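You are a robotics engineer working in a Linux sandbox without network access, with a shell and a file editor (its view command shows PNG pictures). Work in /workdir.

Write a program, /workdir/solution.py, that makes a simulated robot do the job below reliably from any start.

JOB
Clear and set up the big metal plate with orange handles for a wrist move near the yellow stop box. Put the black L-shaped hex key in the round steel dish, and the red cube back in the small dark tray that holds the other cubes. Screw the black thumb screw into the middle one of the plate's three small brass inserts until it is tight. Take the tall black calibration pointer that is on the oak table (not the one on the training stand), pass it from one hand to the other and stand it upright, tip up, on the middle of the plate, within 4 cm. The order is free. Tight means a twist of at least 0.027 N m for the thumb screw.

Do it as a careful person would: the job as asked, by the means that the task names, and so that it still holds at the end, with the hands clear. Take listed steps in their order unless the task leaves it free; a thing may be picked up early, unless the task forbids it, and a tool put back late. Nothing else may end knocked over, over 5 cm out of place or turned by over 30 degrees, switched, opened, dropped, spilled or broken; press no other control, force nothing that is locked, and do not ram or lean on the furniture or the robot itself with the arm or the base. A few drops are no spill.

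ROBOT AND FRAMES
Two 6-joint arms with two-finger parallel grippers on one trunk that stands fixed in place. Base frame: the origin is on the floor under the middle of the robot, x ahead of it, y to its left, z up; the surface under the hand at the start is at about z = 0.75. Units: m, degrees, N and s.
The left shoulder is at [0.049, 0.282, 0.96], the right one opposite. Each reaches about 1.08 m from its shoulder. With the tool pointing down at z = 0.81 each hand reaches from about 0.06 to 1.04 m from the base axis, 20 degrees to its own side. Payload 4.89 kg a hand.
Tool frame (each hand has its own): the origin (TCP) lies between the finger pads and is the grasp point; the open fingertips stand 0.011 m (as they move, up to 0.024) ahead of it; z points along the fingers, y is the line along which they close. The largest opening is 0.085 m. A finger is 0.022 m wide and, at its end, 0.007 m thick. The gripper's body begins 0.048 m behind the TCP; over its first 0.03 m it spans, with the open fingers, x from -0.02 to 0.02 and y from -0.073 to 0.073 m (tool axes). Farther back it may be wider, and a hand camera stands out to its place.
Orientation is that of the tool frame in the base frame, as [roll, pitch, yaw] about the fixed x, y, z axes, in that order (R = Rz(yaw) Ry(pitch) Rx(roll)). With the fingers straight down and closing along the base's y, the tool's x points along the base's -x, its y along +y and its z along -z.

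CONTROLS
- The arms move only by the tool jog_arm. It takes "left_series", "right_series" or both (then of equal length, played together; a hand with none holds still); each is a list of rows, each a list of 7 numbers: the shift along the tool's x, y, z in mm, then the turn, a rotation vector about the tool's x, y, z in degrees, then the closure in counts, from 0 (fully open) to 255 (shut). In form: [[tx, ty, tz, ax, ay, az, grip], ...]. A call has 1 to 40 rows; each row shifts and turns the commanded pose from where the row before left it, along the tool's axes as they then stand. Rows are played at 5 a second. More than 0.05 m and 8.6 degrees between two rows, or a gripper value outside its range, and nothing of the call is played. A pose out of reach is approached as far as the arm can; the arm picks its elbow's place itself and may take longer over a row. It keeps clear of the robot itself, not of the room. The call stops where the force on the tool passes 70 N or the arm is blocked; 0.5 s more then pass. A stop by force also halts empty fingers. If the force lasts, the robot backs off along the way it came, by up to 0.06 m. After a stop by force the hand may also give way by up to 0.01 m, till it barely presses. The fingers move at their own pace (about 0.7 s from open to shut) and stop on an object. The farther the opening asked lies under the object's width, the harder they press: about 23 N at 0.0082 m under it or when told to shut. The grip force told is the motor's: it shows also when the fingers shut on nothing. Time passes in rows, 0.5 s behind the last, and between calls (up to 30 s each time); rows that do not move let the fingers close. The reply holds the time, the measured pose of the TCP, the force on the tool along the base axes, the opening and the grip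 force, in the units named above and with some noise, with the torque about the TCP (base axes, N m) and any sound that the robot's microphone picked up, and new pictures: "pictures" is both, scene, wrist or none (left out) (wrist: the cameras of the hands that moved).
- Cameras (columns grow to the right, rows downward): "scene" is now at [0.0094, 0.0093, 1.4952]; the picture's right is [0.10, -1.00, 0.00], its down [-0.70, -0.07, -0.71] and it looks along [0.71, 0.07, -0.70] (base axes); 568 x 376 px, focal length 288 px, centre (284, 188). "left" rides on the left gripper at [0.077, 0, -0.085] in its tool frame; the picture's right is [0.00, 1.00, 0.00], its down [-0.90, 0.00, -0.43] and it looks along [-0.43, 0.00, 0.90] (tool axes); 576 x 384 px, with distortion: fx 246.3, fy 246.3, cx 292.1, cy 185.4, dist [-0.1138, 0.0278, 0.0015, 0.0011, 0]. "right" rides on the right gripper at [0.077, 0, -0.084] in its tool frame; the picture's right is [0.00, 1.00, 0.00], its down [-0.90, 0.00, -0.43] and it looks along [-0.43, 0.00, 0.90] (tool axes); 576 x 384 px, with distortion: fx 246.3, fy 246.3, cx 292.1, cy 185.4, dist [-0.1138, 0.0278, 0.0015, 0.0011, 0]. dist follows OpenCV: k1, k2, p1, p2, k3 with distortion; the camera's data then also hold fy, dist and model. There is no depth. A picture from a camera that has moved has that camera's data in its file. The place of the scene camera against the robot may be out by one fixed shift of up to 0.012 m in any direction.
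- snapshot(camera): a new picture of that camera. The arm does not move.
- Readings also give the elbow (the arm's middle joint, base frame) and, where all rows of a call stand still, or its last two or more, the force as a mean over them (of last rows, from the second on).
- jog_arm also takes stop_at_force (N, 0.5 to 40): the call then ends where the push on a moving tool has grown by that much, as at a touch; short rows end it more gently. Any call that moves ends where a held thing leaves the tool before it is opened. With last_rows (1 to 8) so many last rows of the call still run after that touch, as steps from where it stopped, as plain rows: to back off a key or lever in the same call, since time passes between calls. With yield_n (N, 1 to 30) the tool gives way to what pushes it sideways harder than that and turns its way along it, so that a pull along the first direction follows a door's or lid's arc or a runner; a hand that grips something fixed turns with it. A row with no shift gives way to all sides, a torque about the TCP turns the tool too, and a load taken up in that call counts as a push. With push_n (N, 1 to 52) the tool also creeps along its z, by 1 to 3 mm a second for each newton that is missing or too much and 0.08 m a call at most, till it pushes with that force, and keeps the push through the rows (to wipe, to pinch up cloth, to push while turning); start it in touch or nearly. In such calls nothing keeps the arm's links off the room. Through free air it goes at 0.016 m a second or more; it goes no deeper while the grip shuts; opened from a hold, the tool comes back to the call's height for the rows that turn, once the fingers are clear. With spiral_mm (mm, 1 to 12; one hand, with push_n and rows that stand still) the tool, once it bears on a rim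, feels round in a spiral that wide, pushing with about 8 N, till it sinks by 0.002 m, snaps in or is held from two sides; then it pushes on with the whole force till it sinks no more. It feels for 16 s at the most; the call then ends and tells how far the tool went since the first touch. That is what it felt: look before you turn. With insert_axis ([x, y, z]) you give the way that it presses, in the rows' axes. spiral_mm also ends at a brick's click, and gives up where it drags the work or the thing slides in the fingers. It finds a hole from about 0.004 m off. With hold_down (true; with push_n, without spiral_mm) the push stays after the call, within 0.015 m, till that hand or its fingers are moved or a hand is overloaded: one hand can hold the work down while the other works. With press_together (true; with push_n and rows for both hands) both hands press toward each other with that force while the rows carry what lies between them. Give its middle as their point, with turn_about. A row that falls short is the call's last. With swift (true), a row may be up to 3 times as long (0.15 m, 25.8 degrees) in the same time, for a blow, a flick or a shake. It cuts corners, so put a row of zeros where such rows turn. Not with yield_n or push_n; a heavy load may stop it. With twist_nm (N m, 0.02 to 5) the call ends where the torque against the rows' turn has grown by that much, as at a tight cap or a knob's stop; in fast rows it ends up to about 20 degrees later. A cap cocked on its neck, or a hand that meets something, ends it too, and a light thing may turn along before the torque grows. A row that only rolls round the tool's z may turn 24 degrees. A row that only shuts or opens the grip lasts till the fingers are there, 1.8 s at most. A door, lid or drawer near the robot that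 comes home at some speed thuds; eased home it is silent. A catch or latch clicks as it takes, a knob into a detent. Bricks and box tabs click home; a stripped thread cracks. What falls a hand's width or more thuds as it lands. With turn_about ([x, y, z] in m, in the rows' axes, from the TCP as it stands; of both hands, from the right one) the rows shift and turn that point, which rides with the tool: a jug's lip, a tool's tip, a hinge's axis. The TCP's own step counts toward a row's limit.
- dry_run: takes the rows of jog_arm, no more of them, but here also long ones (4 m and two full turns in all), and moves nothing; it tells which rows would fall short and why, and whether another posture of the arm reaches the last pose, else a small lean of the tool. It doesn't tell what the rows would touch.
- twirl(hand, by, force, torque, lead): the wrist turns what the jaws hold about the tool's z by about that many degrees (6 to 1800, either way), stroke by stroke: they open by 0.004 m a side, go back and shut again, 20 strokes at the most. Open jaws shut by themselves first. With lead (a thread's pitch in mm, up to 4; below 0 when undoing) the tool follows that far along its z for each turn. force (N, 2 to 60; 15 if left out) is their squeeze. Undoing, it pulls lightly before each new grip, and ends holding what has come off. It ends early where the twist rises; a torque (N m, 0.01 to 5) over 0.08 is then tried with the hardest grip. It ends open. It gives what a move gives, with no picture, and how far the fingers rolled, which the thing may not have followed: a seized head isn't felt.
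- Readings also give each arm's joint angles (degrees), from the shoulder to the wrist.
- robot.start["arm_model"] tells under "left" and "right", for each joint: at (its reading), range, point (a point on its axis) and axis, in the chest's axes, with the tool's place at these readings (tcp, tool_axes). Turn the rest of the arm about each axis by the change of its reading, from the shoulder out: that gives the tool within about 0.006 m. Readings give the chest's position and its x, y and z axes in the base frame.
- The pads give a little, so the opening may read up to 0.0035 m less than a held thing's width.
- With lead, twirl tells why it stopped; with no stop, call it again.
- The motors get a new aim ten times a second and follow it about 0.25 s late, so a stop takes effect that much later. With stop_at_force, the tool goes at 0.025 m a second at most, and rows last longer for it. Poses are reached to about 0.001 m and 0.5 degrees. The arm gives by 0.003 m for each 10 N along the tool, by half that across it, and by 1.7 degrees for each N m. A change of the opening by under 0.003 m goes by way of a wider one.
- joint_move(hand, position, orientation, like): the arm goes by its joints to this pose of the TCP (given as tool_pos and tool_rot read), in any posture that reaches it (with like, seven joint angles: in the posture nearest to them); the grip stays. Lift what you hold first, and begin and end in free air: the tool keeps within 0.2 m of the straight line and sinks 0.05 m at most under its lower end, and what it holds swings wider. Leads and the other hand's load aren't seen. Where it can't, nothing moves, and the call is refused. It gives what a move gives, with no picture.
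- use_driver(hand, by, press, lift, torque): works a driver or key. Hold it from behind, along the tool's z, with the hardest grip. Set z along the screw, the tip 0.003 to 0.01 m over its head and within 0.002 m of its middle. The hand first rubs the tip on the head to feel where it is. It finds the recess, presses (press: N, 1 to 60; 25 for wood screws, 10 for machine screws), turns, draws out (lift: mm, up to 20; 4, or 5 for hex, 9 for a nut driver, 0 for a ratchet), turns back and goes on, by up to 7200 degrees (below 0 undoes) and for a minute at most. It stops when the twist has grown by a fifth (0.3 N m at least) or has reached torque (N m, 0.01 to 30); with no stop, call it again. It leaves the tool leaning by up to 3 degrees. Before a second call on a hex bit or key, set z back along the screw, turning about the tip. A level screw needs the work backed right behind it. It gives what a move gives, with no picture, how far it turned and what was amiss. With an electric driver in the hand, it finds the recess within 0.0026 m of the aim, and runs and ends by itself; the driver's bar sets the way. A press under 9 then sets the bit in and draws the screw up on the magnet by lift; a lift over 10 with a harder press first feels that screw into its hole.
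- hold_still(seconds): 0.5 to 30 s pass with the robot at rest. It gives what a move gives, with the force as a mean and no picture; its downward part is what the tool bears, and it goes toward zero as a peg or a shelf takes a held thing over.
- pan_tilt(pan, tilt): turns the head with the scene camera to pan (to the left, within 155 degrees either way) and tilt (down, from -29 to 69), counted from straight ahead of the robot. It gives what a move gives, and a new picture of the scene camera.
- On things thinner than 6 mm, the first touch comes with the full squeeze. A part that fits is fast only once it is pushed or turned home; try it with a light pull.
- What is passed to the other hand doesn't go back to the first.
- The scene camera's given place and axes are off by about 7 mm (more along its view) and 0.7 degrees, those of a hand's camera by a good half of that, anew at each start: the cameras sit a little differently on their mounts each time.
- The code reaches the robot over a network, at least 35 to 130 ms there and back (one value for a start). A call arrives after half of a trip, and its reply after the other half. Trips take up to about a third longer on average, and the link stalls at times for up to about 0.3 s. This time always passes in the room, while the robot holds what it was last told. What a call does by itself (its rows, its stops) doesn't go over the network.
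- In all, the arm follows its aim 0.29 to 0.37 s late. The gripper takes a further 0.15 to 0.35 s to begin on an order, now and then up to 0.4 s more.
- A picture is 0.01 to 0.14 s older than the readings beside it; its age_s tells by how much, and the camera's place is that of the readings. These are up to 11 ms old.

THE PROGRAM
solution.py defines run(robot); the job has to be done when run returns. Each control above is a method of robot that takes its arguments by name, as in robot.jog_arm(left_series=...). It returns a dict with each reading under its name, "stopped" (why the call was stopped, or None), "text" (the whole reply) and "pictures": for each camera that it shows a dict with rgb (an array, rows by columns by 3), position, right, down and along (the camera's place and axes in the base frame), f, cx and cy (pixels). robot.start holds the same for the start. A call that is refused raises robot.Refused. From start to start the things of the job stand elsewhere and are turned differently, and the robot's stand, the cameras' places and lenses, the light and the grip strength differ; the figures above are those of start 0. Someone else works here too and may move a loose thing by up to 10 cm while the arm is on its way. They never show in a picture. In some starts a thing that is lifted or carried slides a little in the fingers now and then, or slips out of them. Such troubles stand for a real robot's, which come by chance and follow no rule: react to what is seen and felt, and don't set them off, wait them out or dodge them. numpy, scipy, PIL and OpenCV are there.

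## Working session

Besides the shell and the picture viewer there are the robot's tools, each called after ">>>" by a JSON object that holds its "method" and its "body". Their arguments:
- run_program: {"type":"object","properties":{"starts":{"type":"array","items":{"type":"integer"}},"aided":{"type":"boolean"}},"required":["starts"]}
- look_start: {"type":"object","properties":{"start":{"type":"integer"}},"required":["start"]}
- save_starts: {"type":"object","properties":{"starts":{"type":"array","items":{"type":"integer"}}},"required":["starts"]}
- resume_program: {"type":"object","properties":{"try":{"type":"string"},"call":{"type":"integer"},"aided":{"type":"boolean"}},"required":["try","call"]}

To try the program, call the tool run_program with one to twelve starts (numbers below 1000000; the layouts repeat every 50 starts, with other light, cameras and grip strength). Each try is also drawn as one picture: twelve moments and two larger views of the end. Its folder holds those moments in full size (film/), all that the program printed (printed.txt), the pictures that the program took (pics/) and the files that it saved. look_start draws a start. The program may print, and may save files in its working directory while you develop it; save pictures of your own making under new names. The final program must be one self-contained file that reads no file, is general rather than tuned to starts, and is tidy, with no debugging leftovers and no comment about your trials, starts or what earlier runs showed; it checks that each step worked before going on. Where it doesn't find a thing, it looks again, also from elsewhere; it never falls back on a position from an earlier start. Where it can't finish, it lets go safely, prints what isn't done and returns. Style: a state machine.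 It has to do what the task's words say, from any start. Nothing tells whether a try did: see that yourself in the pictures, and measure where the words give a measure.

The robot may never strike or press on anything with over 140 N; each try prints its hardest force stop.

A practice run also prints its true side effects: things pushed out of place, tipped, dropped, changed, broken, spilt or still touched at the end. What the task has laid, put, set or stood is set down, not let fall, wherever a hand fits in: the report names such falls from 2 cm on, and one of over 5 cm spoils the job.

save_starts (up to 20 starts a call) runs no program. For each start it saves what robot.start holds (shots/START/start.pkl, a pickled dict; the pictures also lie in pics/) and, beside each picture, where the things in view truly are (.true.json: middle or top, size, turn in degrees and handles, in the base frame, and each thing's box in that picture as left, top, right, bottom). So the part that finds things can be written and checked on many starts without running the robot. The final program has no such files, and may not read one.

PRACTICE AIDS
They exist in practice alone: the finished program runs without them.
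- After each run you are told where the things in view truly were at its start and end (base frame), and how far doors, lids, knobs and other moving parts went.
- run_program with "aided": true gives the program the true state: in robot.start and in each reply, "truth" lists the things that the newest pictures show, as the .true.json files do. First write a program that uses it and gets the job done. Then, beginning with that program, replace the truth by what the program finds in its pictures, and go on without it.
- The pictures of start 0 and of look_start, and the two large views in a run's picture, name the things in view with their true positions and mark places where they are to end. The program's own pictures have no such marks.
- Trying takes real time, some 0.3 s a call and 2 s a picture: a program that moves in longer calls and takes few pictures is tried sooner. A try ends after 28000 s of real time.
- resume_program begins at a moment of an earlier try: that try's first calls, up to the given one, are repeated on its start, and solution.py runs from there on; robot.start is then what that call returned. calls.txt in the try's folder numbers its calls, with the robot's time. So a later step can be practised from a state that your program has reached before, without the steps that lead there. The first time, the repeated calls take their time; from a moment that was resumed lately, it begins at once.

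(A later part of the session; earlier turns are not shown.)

```bash
cd /workdir/dev; cat src/b_shapes.py; cat src/c_vision.py
```

```text
# -------------------------------------------------------------------------------------- things

TABLE_TOP = 0.75
PLATE_HEIGHT = 0.032
PLATE_HALF = np.array([0.249, 0.398])
INSERT_ROW = np.array([-0.178, -0.063, PLATE_HEIGHT])   # the middle insert, in the plate's frame
INSERT_SPACING = 0.08
DISH_FLOOR, DISH_RADIUS = 0.014, 0.074
TRAY_FLOOR, TRAY_INNER_HALF = 0.003, np.array([0.039, 0.058])
CUBE_SIDE = 0.03
SCREWED_IN_HEIGHT = 0.022


class Thing:
    """A rigid thing made of convex parts, and where it was last seen.

    `seen` are the parts that stand out in `tint`, `solid` those that a hand can run into.
    `stances` names the ways it can rest, each as (pitch, roll, yaws that look different).
    `sure` is the least score of a fit that counts as a sighting. `loose` are the ways in which a
    fit may move it when it has fallen onto something and lies propped up.
    """

    def __init__(self, name, tint, seen, solid=None, stances=None, sure=0.62, loose=None):
        self.name, self.tint, self.seen, self.sure, self.loose = name, tint, seen, sure, loose
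        self.solid = solid or seen
        self.stances = stances or {"upright": (0, 0, [0])}
        self.pose, self.stance, self.propped = None, "upright", False
        self.middle = np.zeros(3)   # the point of it that is put on a goal

    @property
    def position(self):
        return self.pose[:3, 3]

    @property
    def top(self):
        """The direction, in its own frame, that points up when it rests in its stance."""
        return self.resting(self.stance)[2, :3]

    def resting(self, stance):
        """Its pose when it rests in this stance at the origin."""
        pitch, roll, _ = self.stances[stance]
        tipped = frame(pitch=pitch, roll=roll)
        return frame(-carry(tipped, np.vstack(self.solid))[:, 2].min() * UP) @ tipped

    def parts(self):
        return [] if self.pose is None else [carry(self.pose, part) for part in self.solid]

    def bonus(self, view, pose, stance):
        """Evidence for a stance that the outline does not give."""
        return 0.0


class Screw(Thing):
    """Only the knob is dark; the glint of the steel collar tells which way the shank points."""

    def bonus(self, view, pose, stance):
        spot = carry(pose, [0, 0, 0.0065 if stance == "upright" else -0.0135])
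        if view.scale(spot) < 700:
            return 0.0 if stance == self.stance else -0.15
        disc = view.project(spot) + grid(*[np.linspace(-1, 1, 7)] * 2) * 0.0045 * view.scale(spot)
        levels = view.sample(view.tints["dark"], disc)
        glint = min(1.0, 3 * levels.std() / (levels.mean() + 20)) if np.isfinite(levels).all() else 0
        return 0.25 * (0.3 - glint if stance == "upright" else glint - 0.7)


def make_things():
    def turns(span, step):
        return np.arange(0, span, step)

    corners = list(itertools.product((-237, 237), (-229, 229)))
    handles = [box((x - 11, x + 11), np.add(y, ys), zs) for x, y in corners
               for ys, zs in [((-58, 58), (57, 71)), ((-67, -48), (32, 62)), ((48, 67), (32, 62))]]
    posts = [box((x - 11, x + 11), (y - 68, y + 68), (32, 71)) for x, y in corners]
    stop_box = box((-208, -136), (171, 243), (62, 96))
    cord = box((-205, -140), (259, 440), (32, 42))
    plate = Thing("plate", "vivid", [stop_box] + handles,
                  [box((-249, 249), (-398, 398), (0, 32)), box((-208, -136), (171, 259), (32, 100)),
                   rod((-172, 207, 96), (-172, 207, 132), 22), cord] + posts,
                  {"upright": (0, 0, turns(360, 2))}, sure=0.4)
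    wall = [carry(frame(yaw=yaw), box((62, 75), (-19, 19), (0, 42))) for yaw in turns(360, 30)]
    dish = Thing("dish", "steel", [rod((0, 0, 41), (0, 0, 42), 75.3, sides=48)], wall)
    tray = Thing("tray", "dark", [box((-42, 42), (-61, 61), (0, 16))],
                 [box((-42, 42), (-61, 61), (0, 16)), box((-35, 35), (-54, 54), (3, 33))],
                 {"upright": (0, 0, turns(180, 6))})
    arms = [rod((-56, 0, 0), (28, 0, 0), 2.9, sides=6), rod((36, 8, 0), (36, 33, 0), 2.9, sides=6)]
    bend = np.vstack([arms[0][6:], arms[1][:6], rod((33, 2, 0), (34, 3, 0), 2.9, sides=6)])
    key = Thing("hex key", "dark", arms + [bend], None,
                {"upright": (0, 0, turns(360, 5)), "flipped": (0, 180, turns(360, 5))}, sure=0.72, loose=FREE)
    key.middle = np.array([-0.01, 0.0165, 0])
    cube = Thing("red cube", "red", [box(*[(-15, 15)] * 3)], None,
                 {"upright": (0, 0, turns(90, 15))}, sure=0.52, loose=LEVEL)
    knob = rod((0, 0, -6.5), (0, 0, 6.5), 11.7)
    screw = Screw("thumb screw", "dark", [knob],
                  [knob, rod((0, 0, -15), (0, 0, -6.5), 6), rod((0, 0, -22.5), (0, 0, -15), 2)],
                  {"upright": (0, 0, [0]), "head down": (180, 0, [0]),
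                   "lying": (90, 0, turns(360, 20))})
    stem = np.vstack([rod((0, 0, 6), (0, 0, 122), 7.2), rod((0, 0, 122), (0, 0, 137), 7.2, 1)])
    pointer = Thing("pointer", "dark", [box((-28, 28), (-28, 28), (0, 6)), stem], None,
                    {"upright": (0, 0, turns(90, 10)), "lying": (100.5, 0, turns(360, 5))}, loose=FREE)
    return plate, dish, tray, key, cube, screw, pointer


def finger_reach(opening):
    """How far the fingertips stand ahead of the TCP."""
    return np.interp(opening, [0.02, 0.031, 0.052, 0.07, 0.085], [24, 23.3, 20.5, 16, 11]) / 1000


def finger_parts(opening):
    """Pads, fingers and links of a gripper as six-sided solids in the tool frame."""
    inner, tip = 500 * opening, 1000 * finger_reach(opening)
    sections = [[(11, inner, inner + 6.5, tip), (11, inner, inner + 6.5, tip - 6)],
                [(11, inner, inner + 12.5, tip - 6), (12, inner, inner + 18, tip - 38)],
                [(16, inner, inner + 22, tip - 42), (20, 6 + inner / 5, 58 + inner / 3, -66)]]
    return [np.vstack([box((-x, x), (side * near, side * far), [z]) for x, near, far, z in pair])
            for side in (1, -1) for pair in sections]


PALM = box((-22, 22), (-36, 36), (-80, -58))


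# -------------------------------------------------------------------------------------- vision

def camera_pose(picture):
    pose = np.eye(4)
    pose[:3] = np.column_stack([picture[key] for key in ("right", "down", "along", "position")])
    return pose


class View:
    """A picture without its lens distortion. In each of its tints one kind of thing is dark."""

    def __init__(self, picture, pose, covers=()):
        self.lens = np.array([[picture["f"], 0, picture["cx"]],
                              [0, picture.get("fy", picture["f"]), picture["cy"]], [0, 0, 1.0]])
        rgb = np.ascontiguousarray(picture["rgb"][..., :3])
        if picture.get("dist") is not None:
            rgb = cv2.undistort(rgb, self.lens, np.array(picture["dist"], float))
        self.covers = list(covers)
        self.stand_at(pose)
        self.rgb = cv2.GaussianBlur(rgb.astype(np.float32), (0, 0), 0.6)
        red, green, blue = (self.rgb + 8).transpose(2, 0, 1)
        pale = (self.rgb.min(axis=2) + 8) / (self.rgb.max(axis=2) + 8)
        self.tints = {"dark": red,
                      "red": np.clip(np.maximum(green, blue) / red, 0.3, 0.75) - 0.2,
                      "vivid": np.minimum(pale, 0.45),
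                      "steel": np.clip((red - blue) / (red + 20), 0.15, 0.4)}

    def stand_at(self, pose):
        self.pose, self.matrix = pose, self.lens @ inverse(pose)[:3]

    def project(self, points):
        image = np.asarray(points) @ self.matrix[:, :3].T + self.matrix[:, 3]
        return image[..., :2] / np.maximum(image[..., 2:], 0.01)

    def scale(self, point):
        """Pixels to a metre at this point."""
        return self.lens[0, 0] / norm(point - self.pose[:3, 3])

    def masked(self, image, covers=()):
        """A copy of an image with NaN where the fingers or other known parts are in the way."""
        hidden = np.zeros(image.shape, np.uint8)
        for part in self.covers + list(covers):
            if (part @ self.matrix[2, :3] + self.matrix[2, 3]).max() > 0.01:
                hull = cv2.convexHull(np.round(self.project(part)).astype(np.int32))
                cv2.fillConvexPoly(hidden, hull, 1)
        return np.where(cv2.dilate(hidden, np.ones((5, 5), np.uint8)), np.nan, image)

    @staticmethod
    def sample(image, pixels, order=1):
        return ndimage.map_coordinates(image, np.moveaxis(pixels[..., ::-1], -1, 0), order=order,
                                       cval=np.nan)


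def contrast(inner, outer):
    """1 where the inside is at most half as bright as the outside, 0 where they are alike."""
    return np.clip(2 * (outer - inner) / outer, -0.5, 1)


def search(view, image, thing, spots):
    """Rough poses of a thing that rests on one of the ground spots, the likeliest first."""
    guesses = []
    for stance, (_, _, yaws) in thing.stances.items():
        rest = thing.resting(stance)
        parts = [carry(rest, part) for part in thing.seen]
        anchor = parts[0].mean(axis=0)
        halves = np.array([min(cv2.minAreaRect(1000 * part[:, :2].astype(np.float32))[1]) / 2000
                           for part in parts])
        centres = spots + anchor[2] * UP
        middle = view.sample(image, view.project(centres), 0)
        centres, middle = centres[np.isfinite(middle)], middle[np.isfinite(middle)]
        if not len(centres):
            continue
        gap = (2.5 / view.scale(np.median(centres, axis=0)) + 0.002
               + 0.3 * min(np.ptp(parts[0][:, 2]), 0.03))
        ring = np.array([compass(yaw) for yaw in range(0, 360, 45)]) * (1.5 * halves[0] + gap)
        around = view.sample(image, view.project(centres[:, None] + ring), 0)
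        promise = np.nan_to_num(contrast(middle[:, None], around), nan=0.5).mean(axis=1)
        centres = centres[np.argsort(-promise)[:min((promise > 0.3).sum(), 60000 // len(yaws))]]

        points, normals, owners = border([1000 * part[:, :2] for part in parts], parts, 15, 4)
        points[:, 2] = [parts[owner][:, 2].mean() for owner in owners]
        outward = np.pad(normals, ((0, 0), (0, 1)))
        probes = np.stack([points - outward * np.minimum(halves[owners], gap)[:, None],
                           points + outward * gap]) - anchor
        for yaw in yaws:
            places = centres[:, None, None] + carry(frame(yaw=yaw), probes)
            inner, outer = view.sample(image, view.project(places), 0).transpose(1, 0, 2)
            scores = np.nan_to_num(contrast(inner, outer), nan=0.3).mean(axis=1)
            guesses += [(scores[i], stance, centres[i], frame(centres[i], yaw) @ frame(-anchor) @ rest)
                        for i in np.argsort(-scores)[:12] if scores[i] > 0.35]
    chosen = []
    for _, stance, centre, pose in sorted(guesses, key=lambda guess: -guess[0]):
        rivals = [other for other in chosen if other[0] == stance]
        likeness = [pose[:3, :2].ravel() @ other[2][:3, :2].ravel()
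                    for other in rivals if norm(centre - other[1]) < 0.025]
        if len(rivals) < 7 and len(likeness) < 3 and max(likeness, default=0) < 1.85:
            chosen.append((stance, centre, pose))
    return [(stance, pose) for stance, _, pose in chosen]


def edges(view, image, thing, pose, reach):
    """Outline points of a thing, and how far out and how strong the edge found at each is."""
    parts = [carry(pose, part) for part in thing.seen]
    points, normals, owners = border([view.project(part) for part in parts], parts, 3, 2)
    steps = np.arange(-reach - 2.5, reach + 2.6, 0.5)
    pixels = view.project(points)
    profiles = view.sample(image, pixels[:, None] + steps[:, None] * normals[:, None])
    visible = np.isfinite(profiles[:, np.abs(steps) <= 3]).all(axis=1)
    windows = np.lib.stride_tricks.sliding_window_view(profiles[visible], 11, axis=1)
    steps = steps[5:-5]
    strength = np.nan_to_num(contrast(windows[..., :6].min(axis=2), windows[..., 5:].max(axis=2)))
    slope = np.nan_to_num(windows[..., 6] - windows[..., 4]).clip(0) * strength.clip(0) ** 2
    best = (slope * np.exp(-0.5 * (steps / reach) ** 2)).argmax(axis=1)
    weights = slope ** 2 * (np.abs(steps - steps[best, None]) <= 1) + 1e-12
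    shifts = weights @ steps / weights.sum(axis=1)
    return (points[visible], normals[visible], owners[visible], shifts,
            strength[np.arange(len(best)), best].clip(0), visible.mean())


def fit(view, image, thing, pose, freedoms, slack=0.008, in_sight=0.85):
    """Slides a thing's outline onto the edges in the picture; gives the pose and a score.

    `freedoms` are the twists by which the thing can move. The score suffers where less than the
    share `in_sight` of the outline can be seen.
    """
    scale = view.scale(pose[:3, 3])
    for reach in np.round([max(3, slack * scale), max(3, slack * scale / 2), 3, 3]):
        points, normals, _, shifts, strength, _ = edges(view, image, thing, pose, reach)
        if len(points) < 8:
            return pose, 0.0
        own, before = carry(inverse(pose), points), view.project(points)
        moved = np.array([view.project(carry(twisted(pose, twist), own)) for twist in freedoms])
        slopes = ((moved - before) * normals).sum(axis=2).T
        change = np.zeros(len(freedoms))
        for _ in range(6):
            weights = strength ** 2 / (1 + ((slopes @ change - shifts) / (reach / 3)) ** 2)
            change = np.linalg.solve(slopes.T * weights @ slopes + 0.03 * np.eye(len(freedoms)),
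                                     slopes.T * weights @ shifts)
        pose = twisted(pose, change @ freedoms)
    points, _, owners, shifts, strength, share = edges(view, image, thing, pose, 3)
    if len(points) < 8:
        return pose, 0.0
    tolerance = 1.5 + scale * (0.0003 + 0.01 * np.ptp(np.vstack(thing.seen), axis=0).max())
    agreement = strength * np.exp(-(shifts / tolerance) ** 2)
    each = [agreement[owners == owner].mean() for owner in set(owners) if (owners == owner).sum() > 7]
    score = 0.7 * agreement.mean() + 0.3 * min(each, default=agreement.mean())
    return pose, score * min(1.0, share / in_sight)


def brass_map(view, spots):
    """How much yellower than its surroundings the plate is at each spot of a patch."""
    red, _, blue = view.rgb.transpose(2, 0, 1)
    yellow = (red - blue) / (cv2.blur(red, (15, 15)) + 20)
    values = view.sample(view.masked(yellow), view.project(spots))
    return np.nan_to_num(values - np.median(values[np.isfinite(values)])) if np.isfinite(
        values).any() else np.zeros(values.shape)


def patch(centre, yaw, half, step):
    """Square of level points around a centre, as rows and columns."""
    offsets = np.arange(-half, half + step / 2, step)
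    flat = np.pad(grid(offsets, offsets), ((0, 0), (0, 1)))
    return carry(frame(centre, yaw), flat).reshape(len(offsets), len(offsets), 3)


def colourfulness(view, centre):
    """How strongly coloured the picture is about a point, from 0 to 1."""
    pixels = view.project(patch(centre, 0, 0.008, 0.002))
    vividness = (view.rgb.max(axis=2) - view.rgb.min(axis=2)) / (view.rgb.max(axis=2) + 30)
    return np.nan_to_num(view.sample(vividness, pixels), nan=0.3).mean()


def find_insert_row(view, plate):
    """The middle one of three brass rings in a row, near where the plate's pose puts it."""
    spots = patch(carry(plate, INSERT_ROW), heading(plate[:, 0]), 0.06, 0.002)
    rings = []
    for place in (-1, 0, 1):
        brass = ndimage.gaussian_filter(brass_map(view, spots + place * INSERT_SPACING * plate[:3, 1]), 1)
        spot = brass - ndimage.grey_opening(brass, 9)
        rings.append(ndimage.maximum_filter(spot, 5) if place else spot)
    score = np.min(rings, axis=0)
    return spots.reshape(-1, 3)[score.argmax()] if score.max() > 0.06 else None


def find_ring(view, guess):
    """Pixel of the dark bore of the brass ring near a point, or None."""
    spots = patch(guess, 0, 0.022, 0.0005)
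    brass = brass_map(view, spots)
    blob = ndimage.gaussian_filter(brass, 5) - ndimage.gaussian_filter(brass, 12)
    blob[norm(spots - guess, axis=2) > 0.016] = 0
    if blob.max() < 0.04:
        return None
    centre = spots.reshape(-1, 3)[blob.argmax()]
    light = view.sample(view.masked(view.tints["dark"]), view.project(spots))
    for radius in (0.0045, 0.004, 0.004):
        inside = norm(spots - centre, axis=2) < radius
        bore = (np.percentile(light[inside], 60) - light[inside]).clip(0)
        if not bore.max() > 0.15 * light[inside].max():
            return None
        centre = bore @ spots[inside] / bore.sum()
    return view.project(centre)


def adjust(sightings, names, row, yaw):
    """Solves for the hand cameras' mounts and the row of inserts from rings seen in many views.

    A sighting is (camera name, view, ring number, pixel). Gives each camera's correction, the middle
    insert, the plate's yaw and the sightings' errors in pixels.
    """
    def unpack(x):
        mounts = {name: frame(x[6 * i:6 * i + 3] * 0.004, *x[6 * i + 3:6 * i + 6] * 0.5)
                  for i, name in enumerate(names)}
        return mounts, row + x[-5:-2] * [0.02, 0.02, 0.001], yaw + 3 * x[-2], INSERT_SPACING + x[-1] * 0.002

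    def errors(x):
        mounts, middle, turn, spacing = unpack(x)
        result = []
        for name, view, number, pixel in sightings:
            point = middle + number * spacing * compass(turn + 90)
            image = view.lens @ carry(inverse(view.pose @ mounts[name]), point)
            result.append(image[:2] / image[2] - pixel)
        return np.array(result)

    best = least_squares(lambda x: np.append(errors(x) / 0.4, x), np.zeros(6 * len(names) + 5),
                         loss="soft_l1").x
    return *unpack(best)[:3], norm(errors(best), axis=1)
```

```bash
cd /workdir/dev; cat src/d_scene.py; cat src/e_arm.py
```

```text
# --------------------------------------------------------------------------------------- scene

WORK_AREA = np.array([[-0.72, -0.66], [0.249, 0.398]])   # the plate and the table before it
BESIDE_WORK_AREA = [box((-260, 500), (-1400, -430), (0, 240)),
                    box((-800, -260), (-1400, -690), (0, 200))]
FAINT = 0.42   # the least score of a fit that is worth following
TRUNK = [box((-400, 165), (-600, 600), (0, 815)), box((-400, 70), (-80, 80), (0, 1700))]


class Scene:
    """What is known of the table and the things on it."""

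    def __init__(self):
        self.things = make_things()
        self.plate, self.dish, self.tray, self.key, self.cube, self.screw, self.pointer = self.things

    @property
    def table(self):
        return TABLE_TOP if self.plate.pose is None else self.plate.position[2]

    @property
    def insert(self):
        return carry(self.plate.pose, INSERT_ROW)

    @staticmethod
    def within(thing, spots, half):
        """Which spots lie in a rectangle, or a circle, about a thing's middle."""
        spots = np.atleast_2d(spots)[:, :2]
        if thing.pose is None:
            return np.zeros(len(spots), bool)
        local = (spots - thing.position[:2]) @ thing.pose[:2, :2]
        return (np.abs(local) < half).all(axis=1) if np.ndim(half) else norm(local, axis=1) < half

    def ground(self, spots):
        """The points of table, plate, dish or tray that lie under these spots."""
        heights = np.select([self.within(self.plate, spots, PLATE_HALF),
                             self.within(self.dish, spots, DISH_RADIUS),
                             self.within(self.tray, spots, TRAY_INNER_HALF)],
                            [PLATE_HEIGHT, DISH_FLOOR, TRAY_FLOOR], 0.0)
        return np.column_stack([np.atleast_2d(spots)[:, :2], self.table + heights])

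    def in_work_area(self, spots):
        local = (spots[:, :2] - self.plate.position[:2]) @ self.plate.pose[:2, :2]
        beside = (local[:, 0] > -PLATE_HALF[0]) & (local[:, 1] < -PLATE_HALF[1])
        return ((local > WORK_AREA[0]) & (local < WORK_AREA[1])).all(axis=1) & ~beside

    def places(self, thing, near, radius):
        """Ground spots on which to look for a thing."""
        step = 0.006 if thing in (self.plate, self.dish, self.tray) else 0.003
        offsets = np.arange(-radius, radius, step)
        spots = near[:2] + grid(offsets, offsets)
        if thing is not self.plate:
            spots = spots[self.in_work_area(spots)]
        if thing in (self.dish, self.tray):
            spots = spots[~self.within(self.plate, spots, PLATE_HALF + 0.03)]
        if thing in (self.plate, self.dish, self.tray):
            return np.column_stack([spots, np.full(len(spots), self.table)])
        return self.ground(spots)

    def image(self, view, thing):
        """A view in the thing's tint, without the other things that could be taken for it."""
        others = {self.plate: [], self.cube: [],
                  self.dish: [self.tray, self.pointer, self.screw, self.cube]}.get(
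            thing, [self.tray, self.pointer, self.screw, self.key, self.cube])
        covers = [part for other in others if other is not thing for part in other.parts()]
        if thing is not self.plate:
            covers += self.plate.parts()[0 if thing is self.dish else 1:]
        return view.masked(view.tints[thing.tint], covers)

    def spot(self, view, thing, near, radius, afar=False):
        """Looks for a thing around a point of a view and notes its pose if it is there.

        From afar a poor likeness will do, as it is checked from close by afterwards.
        """
        image, spots = self.image(view, thing), self.places(thing, near, radius)
        fits = []
        for stance, guess in search(view, image, thing, spots) if len(spots) else []:
            pose, score = fit(view, image, thing, guess, ON_GROUND)
            fits.append((score + thing.bonus(view, pose, stance), pose, stance, False))
        fits.sort(key=lambda found: -found[0])
        if fits and fits[0][0] < 0.88 and thing.loose is not None and not afar:
            for (_, guess, stance, _), share in itertools.product(fits[:4], (0.03, 0.1)):
                nearer = frame(share * (view.pose - guess)[:3, 3]) @ guess
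                pose, score = fit(view, image, thing, nearer, thing.loose, 0.012)
                if self.is_propped(thing, stance, pose):
                    fits.append((score - 0.08, pose, stance, True))
        score, *best = max(fits, key=lambda found: found[0], default=[0])
        if score < (FAINT if afar else thing.sure):
            return False
        thing.pose, thing.stance, thing.propped = best
        return True

    def is_propped(self, thing, stance, pose):
        """Whether a pose is clearly higher than the stance's own, by as much as things near allow."""
        own = np.vstack(thing.solid)
        points = carry(pose, own)
        rises = points[:, 2] - carry(thing.resting(stance), own)[:, 2] - self.ground(points)[:, 2].min()
        return 0.008 < rises.max() < 0.09 and -0.008 < points[:, 2].min() - self.table < 0.08

    def track(self, view, thing):
        """Whether a thing is still about where it was; sharpens its pose if so."""
        freedoms = thing.loose if thing.propped else ON_GROUND
        pose, score = fit(view, self.image(view, thing), thing, thing.pose, freedoms, 0.004, 0.4)
        if score > FAINT:
            thing.pose = pose
        return score > FAINT

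    def is_free(self, spot, thing):
        """Whether there is level ground all round a spot, with nothing but this thing near."""
        ring = self.ground([spot + 0.06 * compass(yaw) for yaw in range(0, 360, 45)])
        posts = self.posts([thing])
        return np.ptp(ring[:, 2]) == 0 and gaps(spot, posts[posts[:, -1] > spot[2] + 0.002]) > 0.065

    def posts(self, without=()):
        """Everything in the way as upright boxes: middle, cosine, sine, half sizes and top."""
        parts = TRUNK + [box((0, 2000), (-2000, 2000), [1000 * self.table])]
        if self.plate.pose is not None:
            parts += [carry(self.plate.pose, part) for part in BESIDE_WORK_AREA]
        parts += [part for thing in self.things if thing not in without for part in thing.parts()]
        posts = []
        for part in parts:
            middle, size, angle = cv2.minAreaRect(1000 * part[:, :2].astype(np.float32))
            posts.append([*np.divide(middle, 1000), *compass(angle)[:2], *np.divide(size, 2000),
                          part[:, 2].max()])
        return np.array(posts)


# ---------------------------------------------------------------------------------------- arms
# A tool pose is (x, y, z, yaw, lean): the fingers close along a level line, and lean from straight
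# down towards the heading `yaw`. At a positive lean the camera is under the hand.

MARGIN = 0.025   # the room that a move keeps wherever it can
HAND_BALLS = np.array([[0, 0, -90, 42], [0, 0, -140, 46], [82, 0, -98, 23], [50, 0, -112, 22],
                       [-40, 0, -92, 24], [-40, 0, -122, 24]]) / 1000   # middle and radius


def tool_frame(pose):
    pose = np.asarray(pose, float)
    return frame(pose[..., :3], pose[..., 3], 180 - pose[..., 4])


def tool_pose(tool):
    lean = np.degrees(np.arctan2(-tool[2, 0], -tool[2, 2]))
    return np.array([*tool[:3, 3], heading(tool[:, 1]) - 90, lean])


def shifted(pose, shift):
    return pose + np.append(shift, [0, 0])


def raised(pose, height):
    return shifted(pose, height * UP)


def backed(pose, distance):
    return shifted(pose, -distance * tool_frame(pose)[:3, 2])


def aimed(point, yaw, lean, offset):
    """The tool pose that has a point at this offset in its own frame."""
    pose = np.array([*point, yaw, lean])
    return shifted(pose, -tool_frame(pose)[:3, :3] @ offset)


def steps(corners, stride, turn=7.5):
    """Poses along straight legs between corners, each within one row of the one before."""
    poses = []
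    for start, end in zip(corners, corners[1:]):
        count = int(np.ceil(max(norm(end[:3] - start[:3]) / stride, norm(end[3:] - start[3:]) / turn)))
        poses += list(np.linspace(start, end, count + 1)[1:])
    return poses or [corners[-1]]


def gaps(points, posts):
    """How far each point is from the nearest post."""
    x, y, z = np.moveaxis(points[..., None].astype(np.float32), -2, 0)
    middle_x, middle_y, cosine, sine, half_x, half_y, top = posts.astype(np.float32).T
    along = np.abs((x - middle_x) * cosine + (y - middle_y) * sine) - half_x
    across = np.abs((y - middle_y) * cosine - (x - middle_x) * sine) - half_y
    return np.maximum(np.maximum(along, across), z - top).min(axis=-1)


def squeeze(room, least=0.001):
    """The cost of having only this much room at some poses."""
    if room.min() < least:
        return np.inf
    return 10 * (MARGIN - room).clip(0).sum() + 200 * (0.003 - room).clip(0).sum()


def cheapest(options, surcharge):
    """The best of some (cost, option) pairs, or None. Surcharges are only worked out as needed."""
    best, lowest = None, np.inf
    for cost, option in sorted(options, key=lambda pair: pair[0]):
        if cost >= lowest:
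            break
        cost += surcharge(option)
        if cost < lowest:
            best, lowest = option, cost
    return best


class Arm:
    """Where an arm's links are for given frames of its tool, with the elbow up."""

    def __init__(self, start, side):
        model = start["arm_model"][side]
        points, axes = np.array(model["point"]), np.array(model["axis"])
        self.sign = 1 if side == "left" else -1
        self.base = points[0] @ np.array(start["chest axes"]) + start["chest position"]
        self.upper, self.fore = norm(np.cross(points[[3, 4]] - points[[1, 3]], axes[1]), axis=1)
        self.offset = abs((points[5] - points[0]) @ axes[1])
        self.wrist = abs((points[6] - points[5]) @ axes[5])
        self.flange = abs((model["tcp"] - points[5]) @ axes[6])

    def solve(self, tools):
        """Gives the slack in the joints (as a length), the tool's roll, its yaw and balls of the arm.

        The yaw is counted so that a turn from one to another stays in the last joint's range.
        """
        fingers, back = tools[:, :3, 2], -tools[:, :3, 0]
        centre = tools[:, :3, 3] - self.flange * fingers
        radius = norm((centre - self.base)[:, :2], axis=1)
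        swing = (heading((centre - self.base).T)
                 + self.sign * np.degrees(np.arcsin((self.offset / radius).clip(max=1))))
        ahead, across = frame(yaw=swing)[:, :3, :2].transpose(2, 0, 1)
        link = np.cross(across, fingers)
        spread = norm(link, axis=1)
        link /= -spread[:, None]
        roll = np.degrees(np.arctan2((np.cross(back, link) * fingers).sum(axis=1),
                                     (back * link).sum(axis=1)))
        inward = -self.sign * self.offset * across
        wrist = centre - self.wrist * link - inward
        span = norm(wrist - self.base, axis=1, keepdims=True)
        along = (span ** 2 + self.upper ** 2 - self.fore ** 2) / (2 * span)
        aside = np.sqrt((self.upper ** 2 - along ** 2).clip(0))
        line = (wrist - self.base) / span
        elbow = self.base + along * line + aside * np.cross(line, across)

        forearm = [elbow + share * (wrist - elbow) for share in np.linspace(1, 0, 6)]
        upper_arm = [self.base + inward + share * (elbow - self.base) for share in (0.4, 0.7, 1)]
        links = np.stack(forearm + upper_arm + [wrist + inward, centre], axis=1)
        hand = carry(tools, HAND_BALLS[:, :3])
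        radii = np.append([0.05] * 5 + [0.065] * 4 + [0.055] * 2, HAND_BALLS[:, 3])
        folded = norm(hand[:, :, None] - links[:, None, :5], axis=-1) - HAND_BALLS[:, 3:] - 0.036
        slack = np.min([2.5 * (self.upper + self.fore - 0.01 - span[:, 0]), span[:, 0] - 0.17,
                        radius - 0.23, 0.0025 * (171 - np.abs(roll)), 0.4 * (spread - 0.52),
                        folded.min(axis=(1, 2))], axis=0)
        return slack, swing + roll, np.concatenate([links, hand], axis=1), radii
```

```bash
cd /workdir/dev; cat src/f_hand.py
```

```text
# --------------------------------------------------------------------------------------- grips

@dataclass(frozen=True)
class Grip:
    """A way to take hold of a thing; lengths in millimetres."""
    width: float                  # of the thing between the pads
    dip: float                    # of the fingers' lowest corner under the point
    reach: float                  # of leaning fingertips past the point
    point: tuple = (0, 0, 0)      # in the thing's frame
    headings: tuple = tuple(range(0, 360, 20))   # towards which the fingers lean, from the thing's
    leans: tuple = (0,)
    sides: tuple = (1, -1)        # the camera is under the hand (1) or on top of it (-1)
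    spare: float = 18             # extra opening on the way in
    release: float = 18           # extra opening on the way out
    slide: float = 8              # how far the thing can slide down and still be held
    tip: float = 0                # by how much the hand tips back before it sets the thing down
    becomes: str = "upright"      # the stance that the thing then has
    on_ground: bool = False       # the fingertips feel for the ground before they close
    cost: float = 0

    def manners(self):
        return [(turn, lean, side) for turn, lean in itertools.product(self.headings, self.leans)
                for side in (self.sides if lean else [1])]

    def pose(self, thing, turn, lean, side):
        """The tool pose that takes a thing in one of these manners."""
        yaw = heading(thing.pose[:, 1]) - 90 + turn
        lean -= np.degrees(np.arcsin(compass(yaw) @ thing.pose[:3, :3] @ thing.top))
        sine = np.sin(np.radians(lean))
        tips = self.reach * sine * compass(yaw) + (11 * abs(sine) - self.dip) * UP
        return aimed(carry(thing.pose, np.divide(self.point, 1000)) + tips / 1000,
                     yaw + 90 * (1 - side), side * lean, finger_reach(self.width / 1000) * UP)


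# Grips that cost 1 are makeshifts, mostly good for moving a thing to where it is easier to take.
KEY_GRIP = Grip(5.5, dip=2.5, reach=19, headings=(0, 180), leans=(0, 12, 25), spare=16, release=14,
                slide=16, on_ground=True)
KEY_GRIPS = [KEY_GRIP, replace(KEY_GRIP, point=(-35, 0, 0), cost=0.1),
             replace(KEY_GRIP, point=(36, 22, 0), headings=(90, 270), leans=(0, 12, 25, 35), cost=1)]
KNOB_GRIP = Grip(23.4, dip=8, reach=11, leans=(0, 15, 30))
TWIRLING_GRIP = Grip(23.4, dip=10.5, reach=0, headings=tuple(range(0, 360, 45)))
HIGH_GRIP = Grip(14.4, dip=25, reach=24, point=(0, 0, 100), leans=(42,), sides=(1,), spare=26,
                 release=26, slide=45)
LOW_GRIP = replace(HIGH_GRIP, dip=23, point=(0, 0, 40), leans=(55,), sides=(-1,),
                   headings=tuple(range(0, 360, 10)))
TOP_GRIP = replace(HIGH_GRIP, dip=18, leans=(0,), cost=1)
LYING_GRIP = replace(HIGH_GRIP, dip=16, reach=12, point=(0, 0, 48), sides=(1, -1))
GRIPS = {
    ("hex key", "upright"): KEY_GRIPS,
    ("hex key", "flipped"): [replace(grip, becomes="flipped") for grip in KEY_GRIPS],
    ("red cube", "upright"): [Grip(30, dip=-2.5, reach=11, headings=(0, 90, 180, 270),
                                   leans=(0, 12, 24, 36), release=4.5, slide=11.5)],
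    ("thumb screw", "upright"): [KNOB_GRIP],
    ("thumb screw", "lying"): [
        Grip(23.4, dip=10, reach=3.5, headings=(180,), leans=(35, 45, 55), tip=90),
        Grip(23.4, dip=9, reach=3.5, headings=(0, 180), leans=(0, 20), becomes="lying", cost=1)],
    ("thumb screw", "head down"): [
        Grip(23.4, dip=5, reach=5, leans=(45,), tip=90, becomes="lying"),
        Grip(23.4, dip=5, reach=5, leans=(0, 20), becomes="head down", cost=1)],
    ("pointer", "upright"): [LOW_GRIP, replace(HIGH_GRIP, cost=1), TOP_GRIP],
    ("pointer", "lying"): [
        replace(LYING_GRIP, headings=(180,), leans=(45,), tip=100.5),
        replace(LYING_GRIP, dip=13, headings=(0, 180), leans=(0, 20), becomes="lying", cost=1)],
}


# --------------------------------------------------------------------------------------- hands

FULL_OPENING = 0.085
CRUISE_HEIGHT = 0.185   # of an empty hand over the table: above everything that stands on it
HOVER = 0.11            # from how far back along the fingers a hand comes in
PARKED = np.array([0.38, 0.52, 1.1, 0, 0])
FILLING = np.array([np.kron(np.kron([1 - z, z], [1 - x, x]), [1 - y, y]) for z, x, y in
                    itertools.product(np.linspace(0, 1, 4), (0, 0.5, 1), np.linspace(0, 1, 4))])


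class Link:
    """The robot and its latest readings."""

    def __init__(self, robot):
        self.robot, self.readings = robot, dict(robot.start)

    def call(self, control, **arguments):
        try:
            reply = getattr(self.robot, control)(**arguments)
        except self.robot.Refused as refusal:
            raise Setback(f"{control} was refused: {refusal}") from refusal
        self.readings.update(reply)
        return reply


class Hand:
    """One arm with its gripper and camera, and what it holds."""

    def __init__(self, link, scene, side):
        self.link, self.scene, self.side = link, scene, side
        self.arm = Arm(link.readings, side)
        self.other = None
        self.mount = inverse(self.tool) @ camera_pose(link.readings["pictures"][side])
        self.berth = PARKED * [1, self.arm.sign, 1, 1, 1]
        self.opening = FULL_OPENING
        self.held = self.grip = self.hold = None   # the thing, how it is held, its pose in the tool
        self.carrying_lean = 0                     # the lean at which it can be set down
        self.way_out = None                        # where a straight move leads back into the open
        self.goal, self.shunned = None, []         # where it last went, and where that led to trouble
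        self.resume()

    def reading(self, name):
        return self.link.readings[f"{self.side}_{name}"]

    @property
    def tool(self):
        return frame(self.reading("tool_pos"), *self.reading("tool_rot")[::-1])

    @property
    def held_at(self):
        """Where the TCP is in the frame of the load."""
        return inverse(self.hold)[:3, 3]

    @property
    def parked(self):
        return norm(self.pose[:3] - self.berth[:3]) < 0.02

    def resume(self):
        """Carries on from where the tool is, after a call that did not run as commanded."""
        self.aim, self.bias = self.tool, np.zeros(3)
        self.pose = self.unwound(tool_pose(self.aim))

    def unwound(self, pose):
        yaw = self.arm.solve(tool_frame([pose]))[1][0]
        return np.array([*pose[:3], yaw + wrap(pose[3] - yaw), pose[4]])

    def room(self, poses, posts, opening=None, floor=None, other=None, empty=False):
        """The least gap or slack at each pose, with the other hand parked or at the pose `other`.

        Fingers and load may touch things up to a `floor`. Without one, the load needs room to slide.
        """
        tools = tool_frame(poses)
        slack, _, balls, radii = self.arm.solve(tools)
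        points = carry(tools, np.vstack([FILLING @ part for part in finger_parts(opening or self.opening)]))
        if self.held and not empty:
            load = np.vstack([[*part, part.mean(axis=0)] for part in self.held.solid])
            sag = 0 if floor else self.grip.slide / 1000
            points = np.concatenate([points, carry(tools @ self.hold, load) - sag * UP], axis=1)
        room = [slack, (gaps(balls, posts) - radii).min(axis=1),
                gaps(points, posts[posts[:, -1] > (floor or 0) + 0.002]).min(axis=1)]
        others, sizes = self.other.bulk(self.other.berth if other is None else other)
        for own, own_radii in ((balls, radii), (points[:, ::5], 0)):
            distances = (cdist(own.reshape(-1, 3), others) - sizes).min(axis=1)
            room.append((distances.reshape(len(tools), -1) - own_radii).min(axis=1))
        for place in self.shunned:
            apart = (norm(tools[:, :3, 3] - place[:3, 3], axis=1)
                     + 0.05 * norm(tools[:, :3, :3] - place[:3, :3], axis=(1, 2)))
            room.append(np.where(apart < 0.015, 0.005, np.inf))
        return np.min(room, axis=0)

    def bulk(self, pose):
        """Middles and radii of balls that take in the arm, the fingers and the load at a pose."""
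        tools = tool_frame([pose])
        _, _, balls, radii = self.arm.solve(tools)
        ends = [[0, 0, 0], [0, 0.04, -0.045], [0, -0.04, -0.045]]
        ends += [self.hold[:3, 3]] if self.held else []
        return np.vstack([balls[0], carry(tools[0], ends)]), np.append(radii, [0.04] * len(ends))

    def play(self, poses, rest=1, pictures="none", **options):
        """Runs the tool through these poses. Gives the last reply."""
        closure = int(round(255 * (1 - self.opening / FULL_OPENING)))
        rows = []
        for self.pose in poses:
            target = tool_frame(shifted(self.pose, self.bias))
            change, self.aim = inverse(self.aim) @ target, target
            turn = Rotation.from_matrix(change[:3, :3]).as_rotvec(degrees=True)
            rows.append([*(1000 * change[:3, 3]).tolist(), *turn.tolist(), closure])
        rows += [[0] * 6 + [closure]] * rest
        for first in range(0, len(rows), 40):
            series = {f"{self.side}_series": rows[first:first + 40]}
            try:
                reply = self.link.call("jog_arm", pictures=pictures, **series, **options)
            except Setback:
                self.resume()
                raise
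            if reply["stopped"]:
                break
        missed = inverse(self.aim) @ self.tool
        short = norm(missed[:3, 3]) > 0.01 or np.trace(missed[:3, :3]) < 2.995
        if reply["stopped"] or short or "push_n" in options:
            self.resume()
        self.check_hold()
        if poses and (reply["stopped"] or short) and not options:
            raise Setback(f"the {self.side} hand fell short: {reply['stopped'] or 'out of reach'}")
        return reply

    def move(self, goal):
        self.play(steps([self.pose, self.near(goal)], 0.03))

    def feel(self, goal, stride=0.002, force=3):
        """Moves gently; tells whether it was stopped by a touch."""
        poses = steps([self.pose, self.near(goal)], stride)
        return bool(self.play(poses, stop_at_force=force)["stopped"])

    def near(self, goal):
        return np.array([*goal[:3], self.pose[3] + wrap(goal[3] - self.pose[3]), goal[4]])

    def settle(self):
        """Takes out the arm's small lasting error."""
        for _ in range(3):
            error = self.pose[:3] - self.tool[:3, 3]
            if not 0.0008 < norm(error) < 0.004:
                break
            self.bias = self.bias + 0.7 * error
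            self.play([self.pose])

    def travel(self, goal, opening=None, alone=True):
        """Goes to a pose by the lowest and straightest way that has room."""
        if alone:
            self.other.park()
        self.opening, self.goal = opening or self.opening, goal
        ends = [self.pose, self.unwound(goal)]
        level = min(ends[0][2], ends[1][2]) if self.held else self.scene.table + CRUISE_HEIGHT
        sideways = compass(heading(ends[1] - ends[0]) + 90)
        options = []
        for rise, pull in itertools.product(np.arange(0, 0.3, 0.03), (0, 0.06, 0.15, 0.3)):
            bends = []
            for end in ends:
                inward = [0.55, 0.15 * self.arm.sign] - end[:2]
                inward *= min(1.0, pull / (norm(inward) + 1e-9))
                bends.append(shifted(end, [*inward, max(0.0, level + rise - end[2])]))
            middles = [(0.02, np.append(bends[0][:3], bends[1][3:])),
                       (0.02, np.append(bends[1][:3], bends[0][3:]))]
            middles += [(0.3 * abs(swerve), shifted(np.mean(bends, axis=0), swerve * sideways))
                        for swerve in ((0, 0.07, -0.07, 0.14, -0.14) if self.held else [0])]
            options += [(rise + pull / 2 + cost, [ends[0], bends[0], middle, bends[1], ends[1]])
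                        for cost, middle in middles]
        posts = self.scene.posts([self.held])
        clutter = posts[posts[:, 4:6].max(axis=1) < 0.1]

        def room_of(corners):
            return self.room(steps(corners, 0.03), posts, other=self.other.pose)

        def surcharge(corners):
            """Besides room, a load wants open ground under it, in case it should fall."""
            cost = squeeze(room_of(corners), -np.inf)
            if self.held:
                under = (tool_frame(steps(corners[1:-1], 0.02, 90)) @ self.hold)[:, :3, 3] * [1, 1, 0]
                cost += (0.05 - gaps(under, clutter)).clip(0, 0.03).sum()
            return cost

        corners = cheapest(options, surcharge)
        self.bias = np.zeros(3)
        poses = steps(corners, 0.03 if self.held else 0.043)
        if room_of(corners).min() > 0:
            self.play(poses, rest=2)
        elif self.play(poses, rest=2, stop_at_force=4)["stopped"]:
            raise Setback(f"the {self.side} hand met something on a tight way")

    def park(self):
        if not self.parked:
            self.withdraw()
            self.travel(self.berth, alone=False)
            self.goal = None

    def withdraw(self):
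        """Goes back into the open the way it came."""
        way_out, self.way_out = self.way_out, None
        if way_out is not None:
            self.move(way_out)

    def view(self, of_load=False):
        picture = self.play([], pictures="wrist")["pictures"][self.side]
        covers = [carry(self.tool, part) for part in finger_parts(self.reading("gripper_width")) + [PALM]]
        covers += self.held.parts() if self.held and not of_load else []
        return View(picture, self.tool @ self.mount, covers)

    def inspect(self):
        """Sees how the load has slid and tilted between the fingers, and notes that."""
        view, thing = self.view(of_load=True), self.held
        image = view.masked(view.tints[thing.tint])
        fits = [fit(view, image, thing, frame(-sag / 1000 * UP) @ thing.pose, FREE, 0.008, 0.3)
                for sag in np.arange(0, self.grip.slide, 5)]
        pose, score = max(fits, key=lambda pair: pair[1])
        if score > thing.sure:
            thing.pose, self.hold = pose, inverse(self.tool) @ pose

    def open_to(self, opening):
        self.opening = opening
        self.play([])

    def take(self, thing, grip):
        """Closes on a thing, gently at first."""
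        self.hold = inverse(self.tool) @ thing.pose
        self.hold[1, 3] -= carry(self.hold, np.divide(grip.point, 1000))[1]
        for opening in (grip.width + 3, grip.width - 1.5, 0):
            self.open_to(opening / 1000)
        if not self.feels(grip):
            self.open_to((grip.width + grip.spare) / 1000)
            raise Setback(f"the {self.side} hand missed the {thing.name}")
        top = self.hold[:3, :3] @ thing.top
        self.carrying_lean = np.degrees(np.arctan2(-top[0], -top[2])) - grip.tip * np.sign(self.pose[4])
        self.held, self.grip, thing.stance = thing, grip, grip.becomes

    def feels(self, grip):
        return -min(4.5, grip.width / 2) < 1000 * self.reading("gripper_width") - grip.width < 4

    def check_hold(self):
        if self.held:
            self.held.pose = self.tool @ self.hold
            if not self.feels(self.grip):
                thing, self.held = self.held, None
                thing.pose = frame(self.scene.ground(thing.position)[0]) @ thing.resting(thing.stance)
                self.open_to((self.grip.width + self.grip.release) / 1000)
                self.link.call("hold_still", seconds=2)
                raise Setback(f"the {thing.name} slipped out of the {self.side} hand")

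    def let_go(self, distance=HOVER):
        """Opens, and leaves backwards along the fingers."""
        self.held = None
        self.open_to((self.grip.width + self.grip.release) / 1000)
        self.way_out = backed(self.pose, distance)
        self.play(steps([self.pose, backed(self.pose, 0.03)], 0.01), rest=0)
        self.withdraw()

    def resting(self, spot, yaw):
        """The tool pose at which the load rests on a spot."""
        pose = np.array([0, 0, 0, yaw, self.carrying_lean])
        placed = tool_frame(pose) @ self.hold
        lowest = carry(placed, np.vstack(self.held.solid))[:, 2].min()
        return shifted(pose, spot - [*carry(placed, self.held.middle)[:2], lowest])
```

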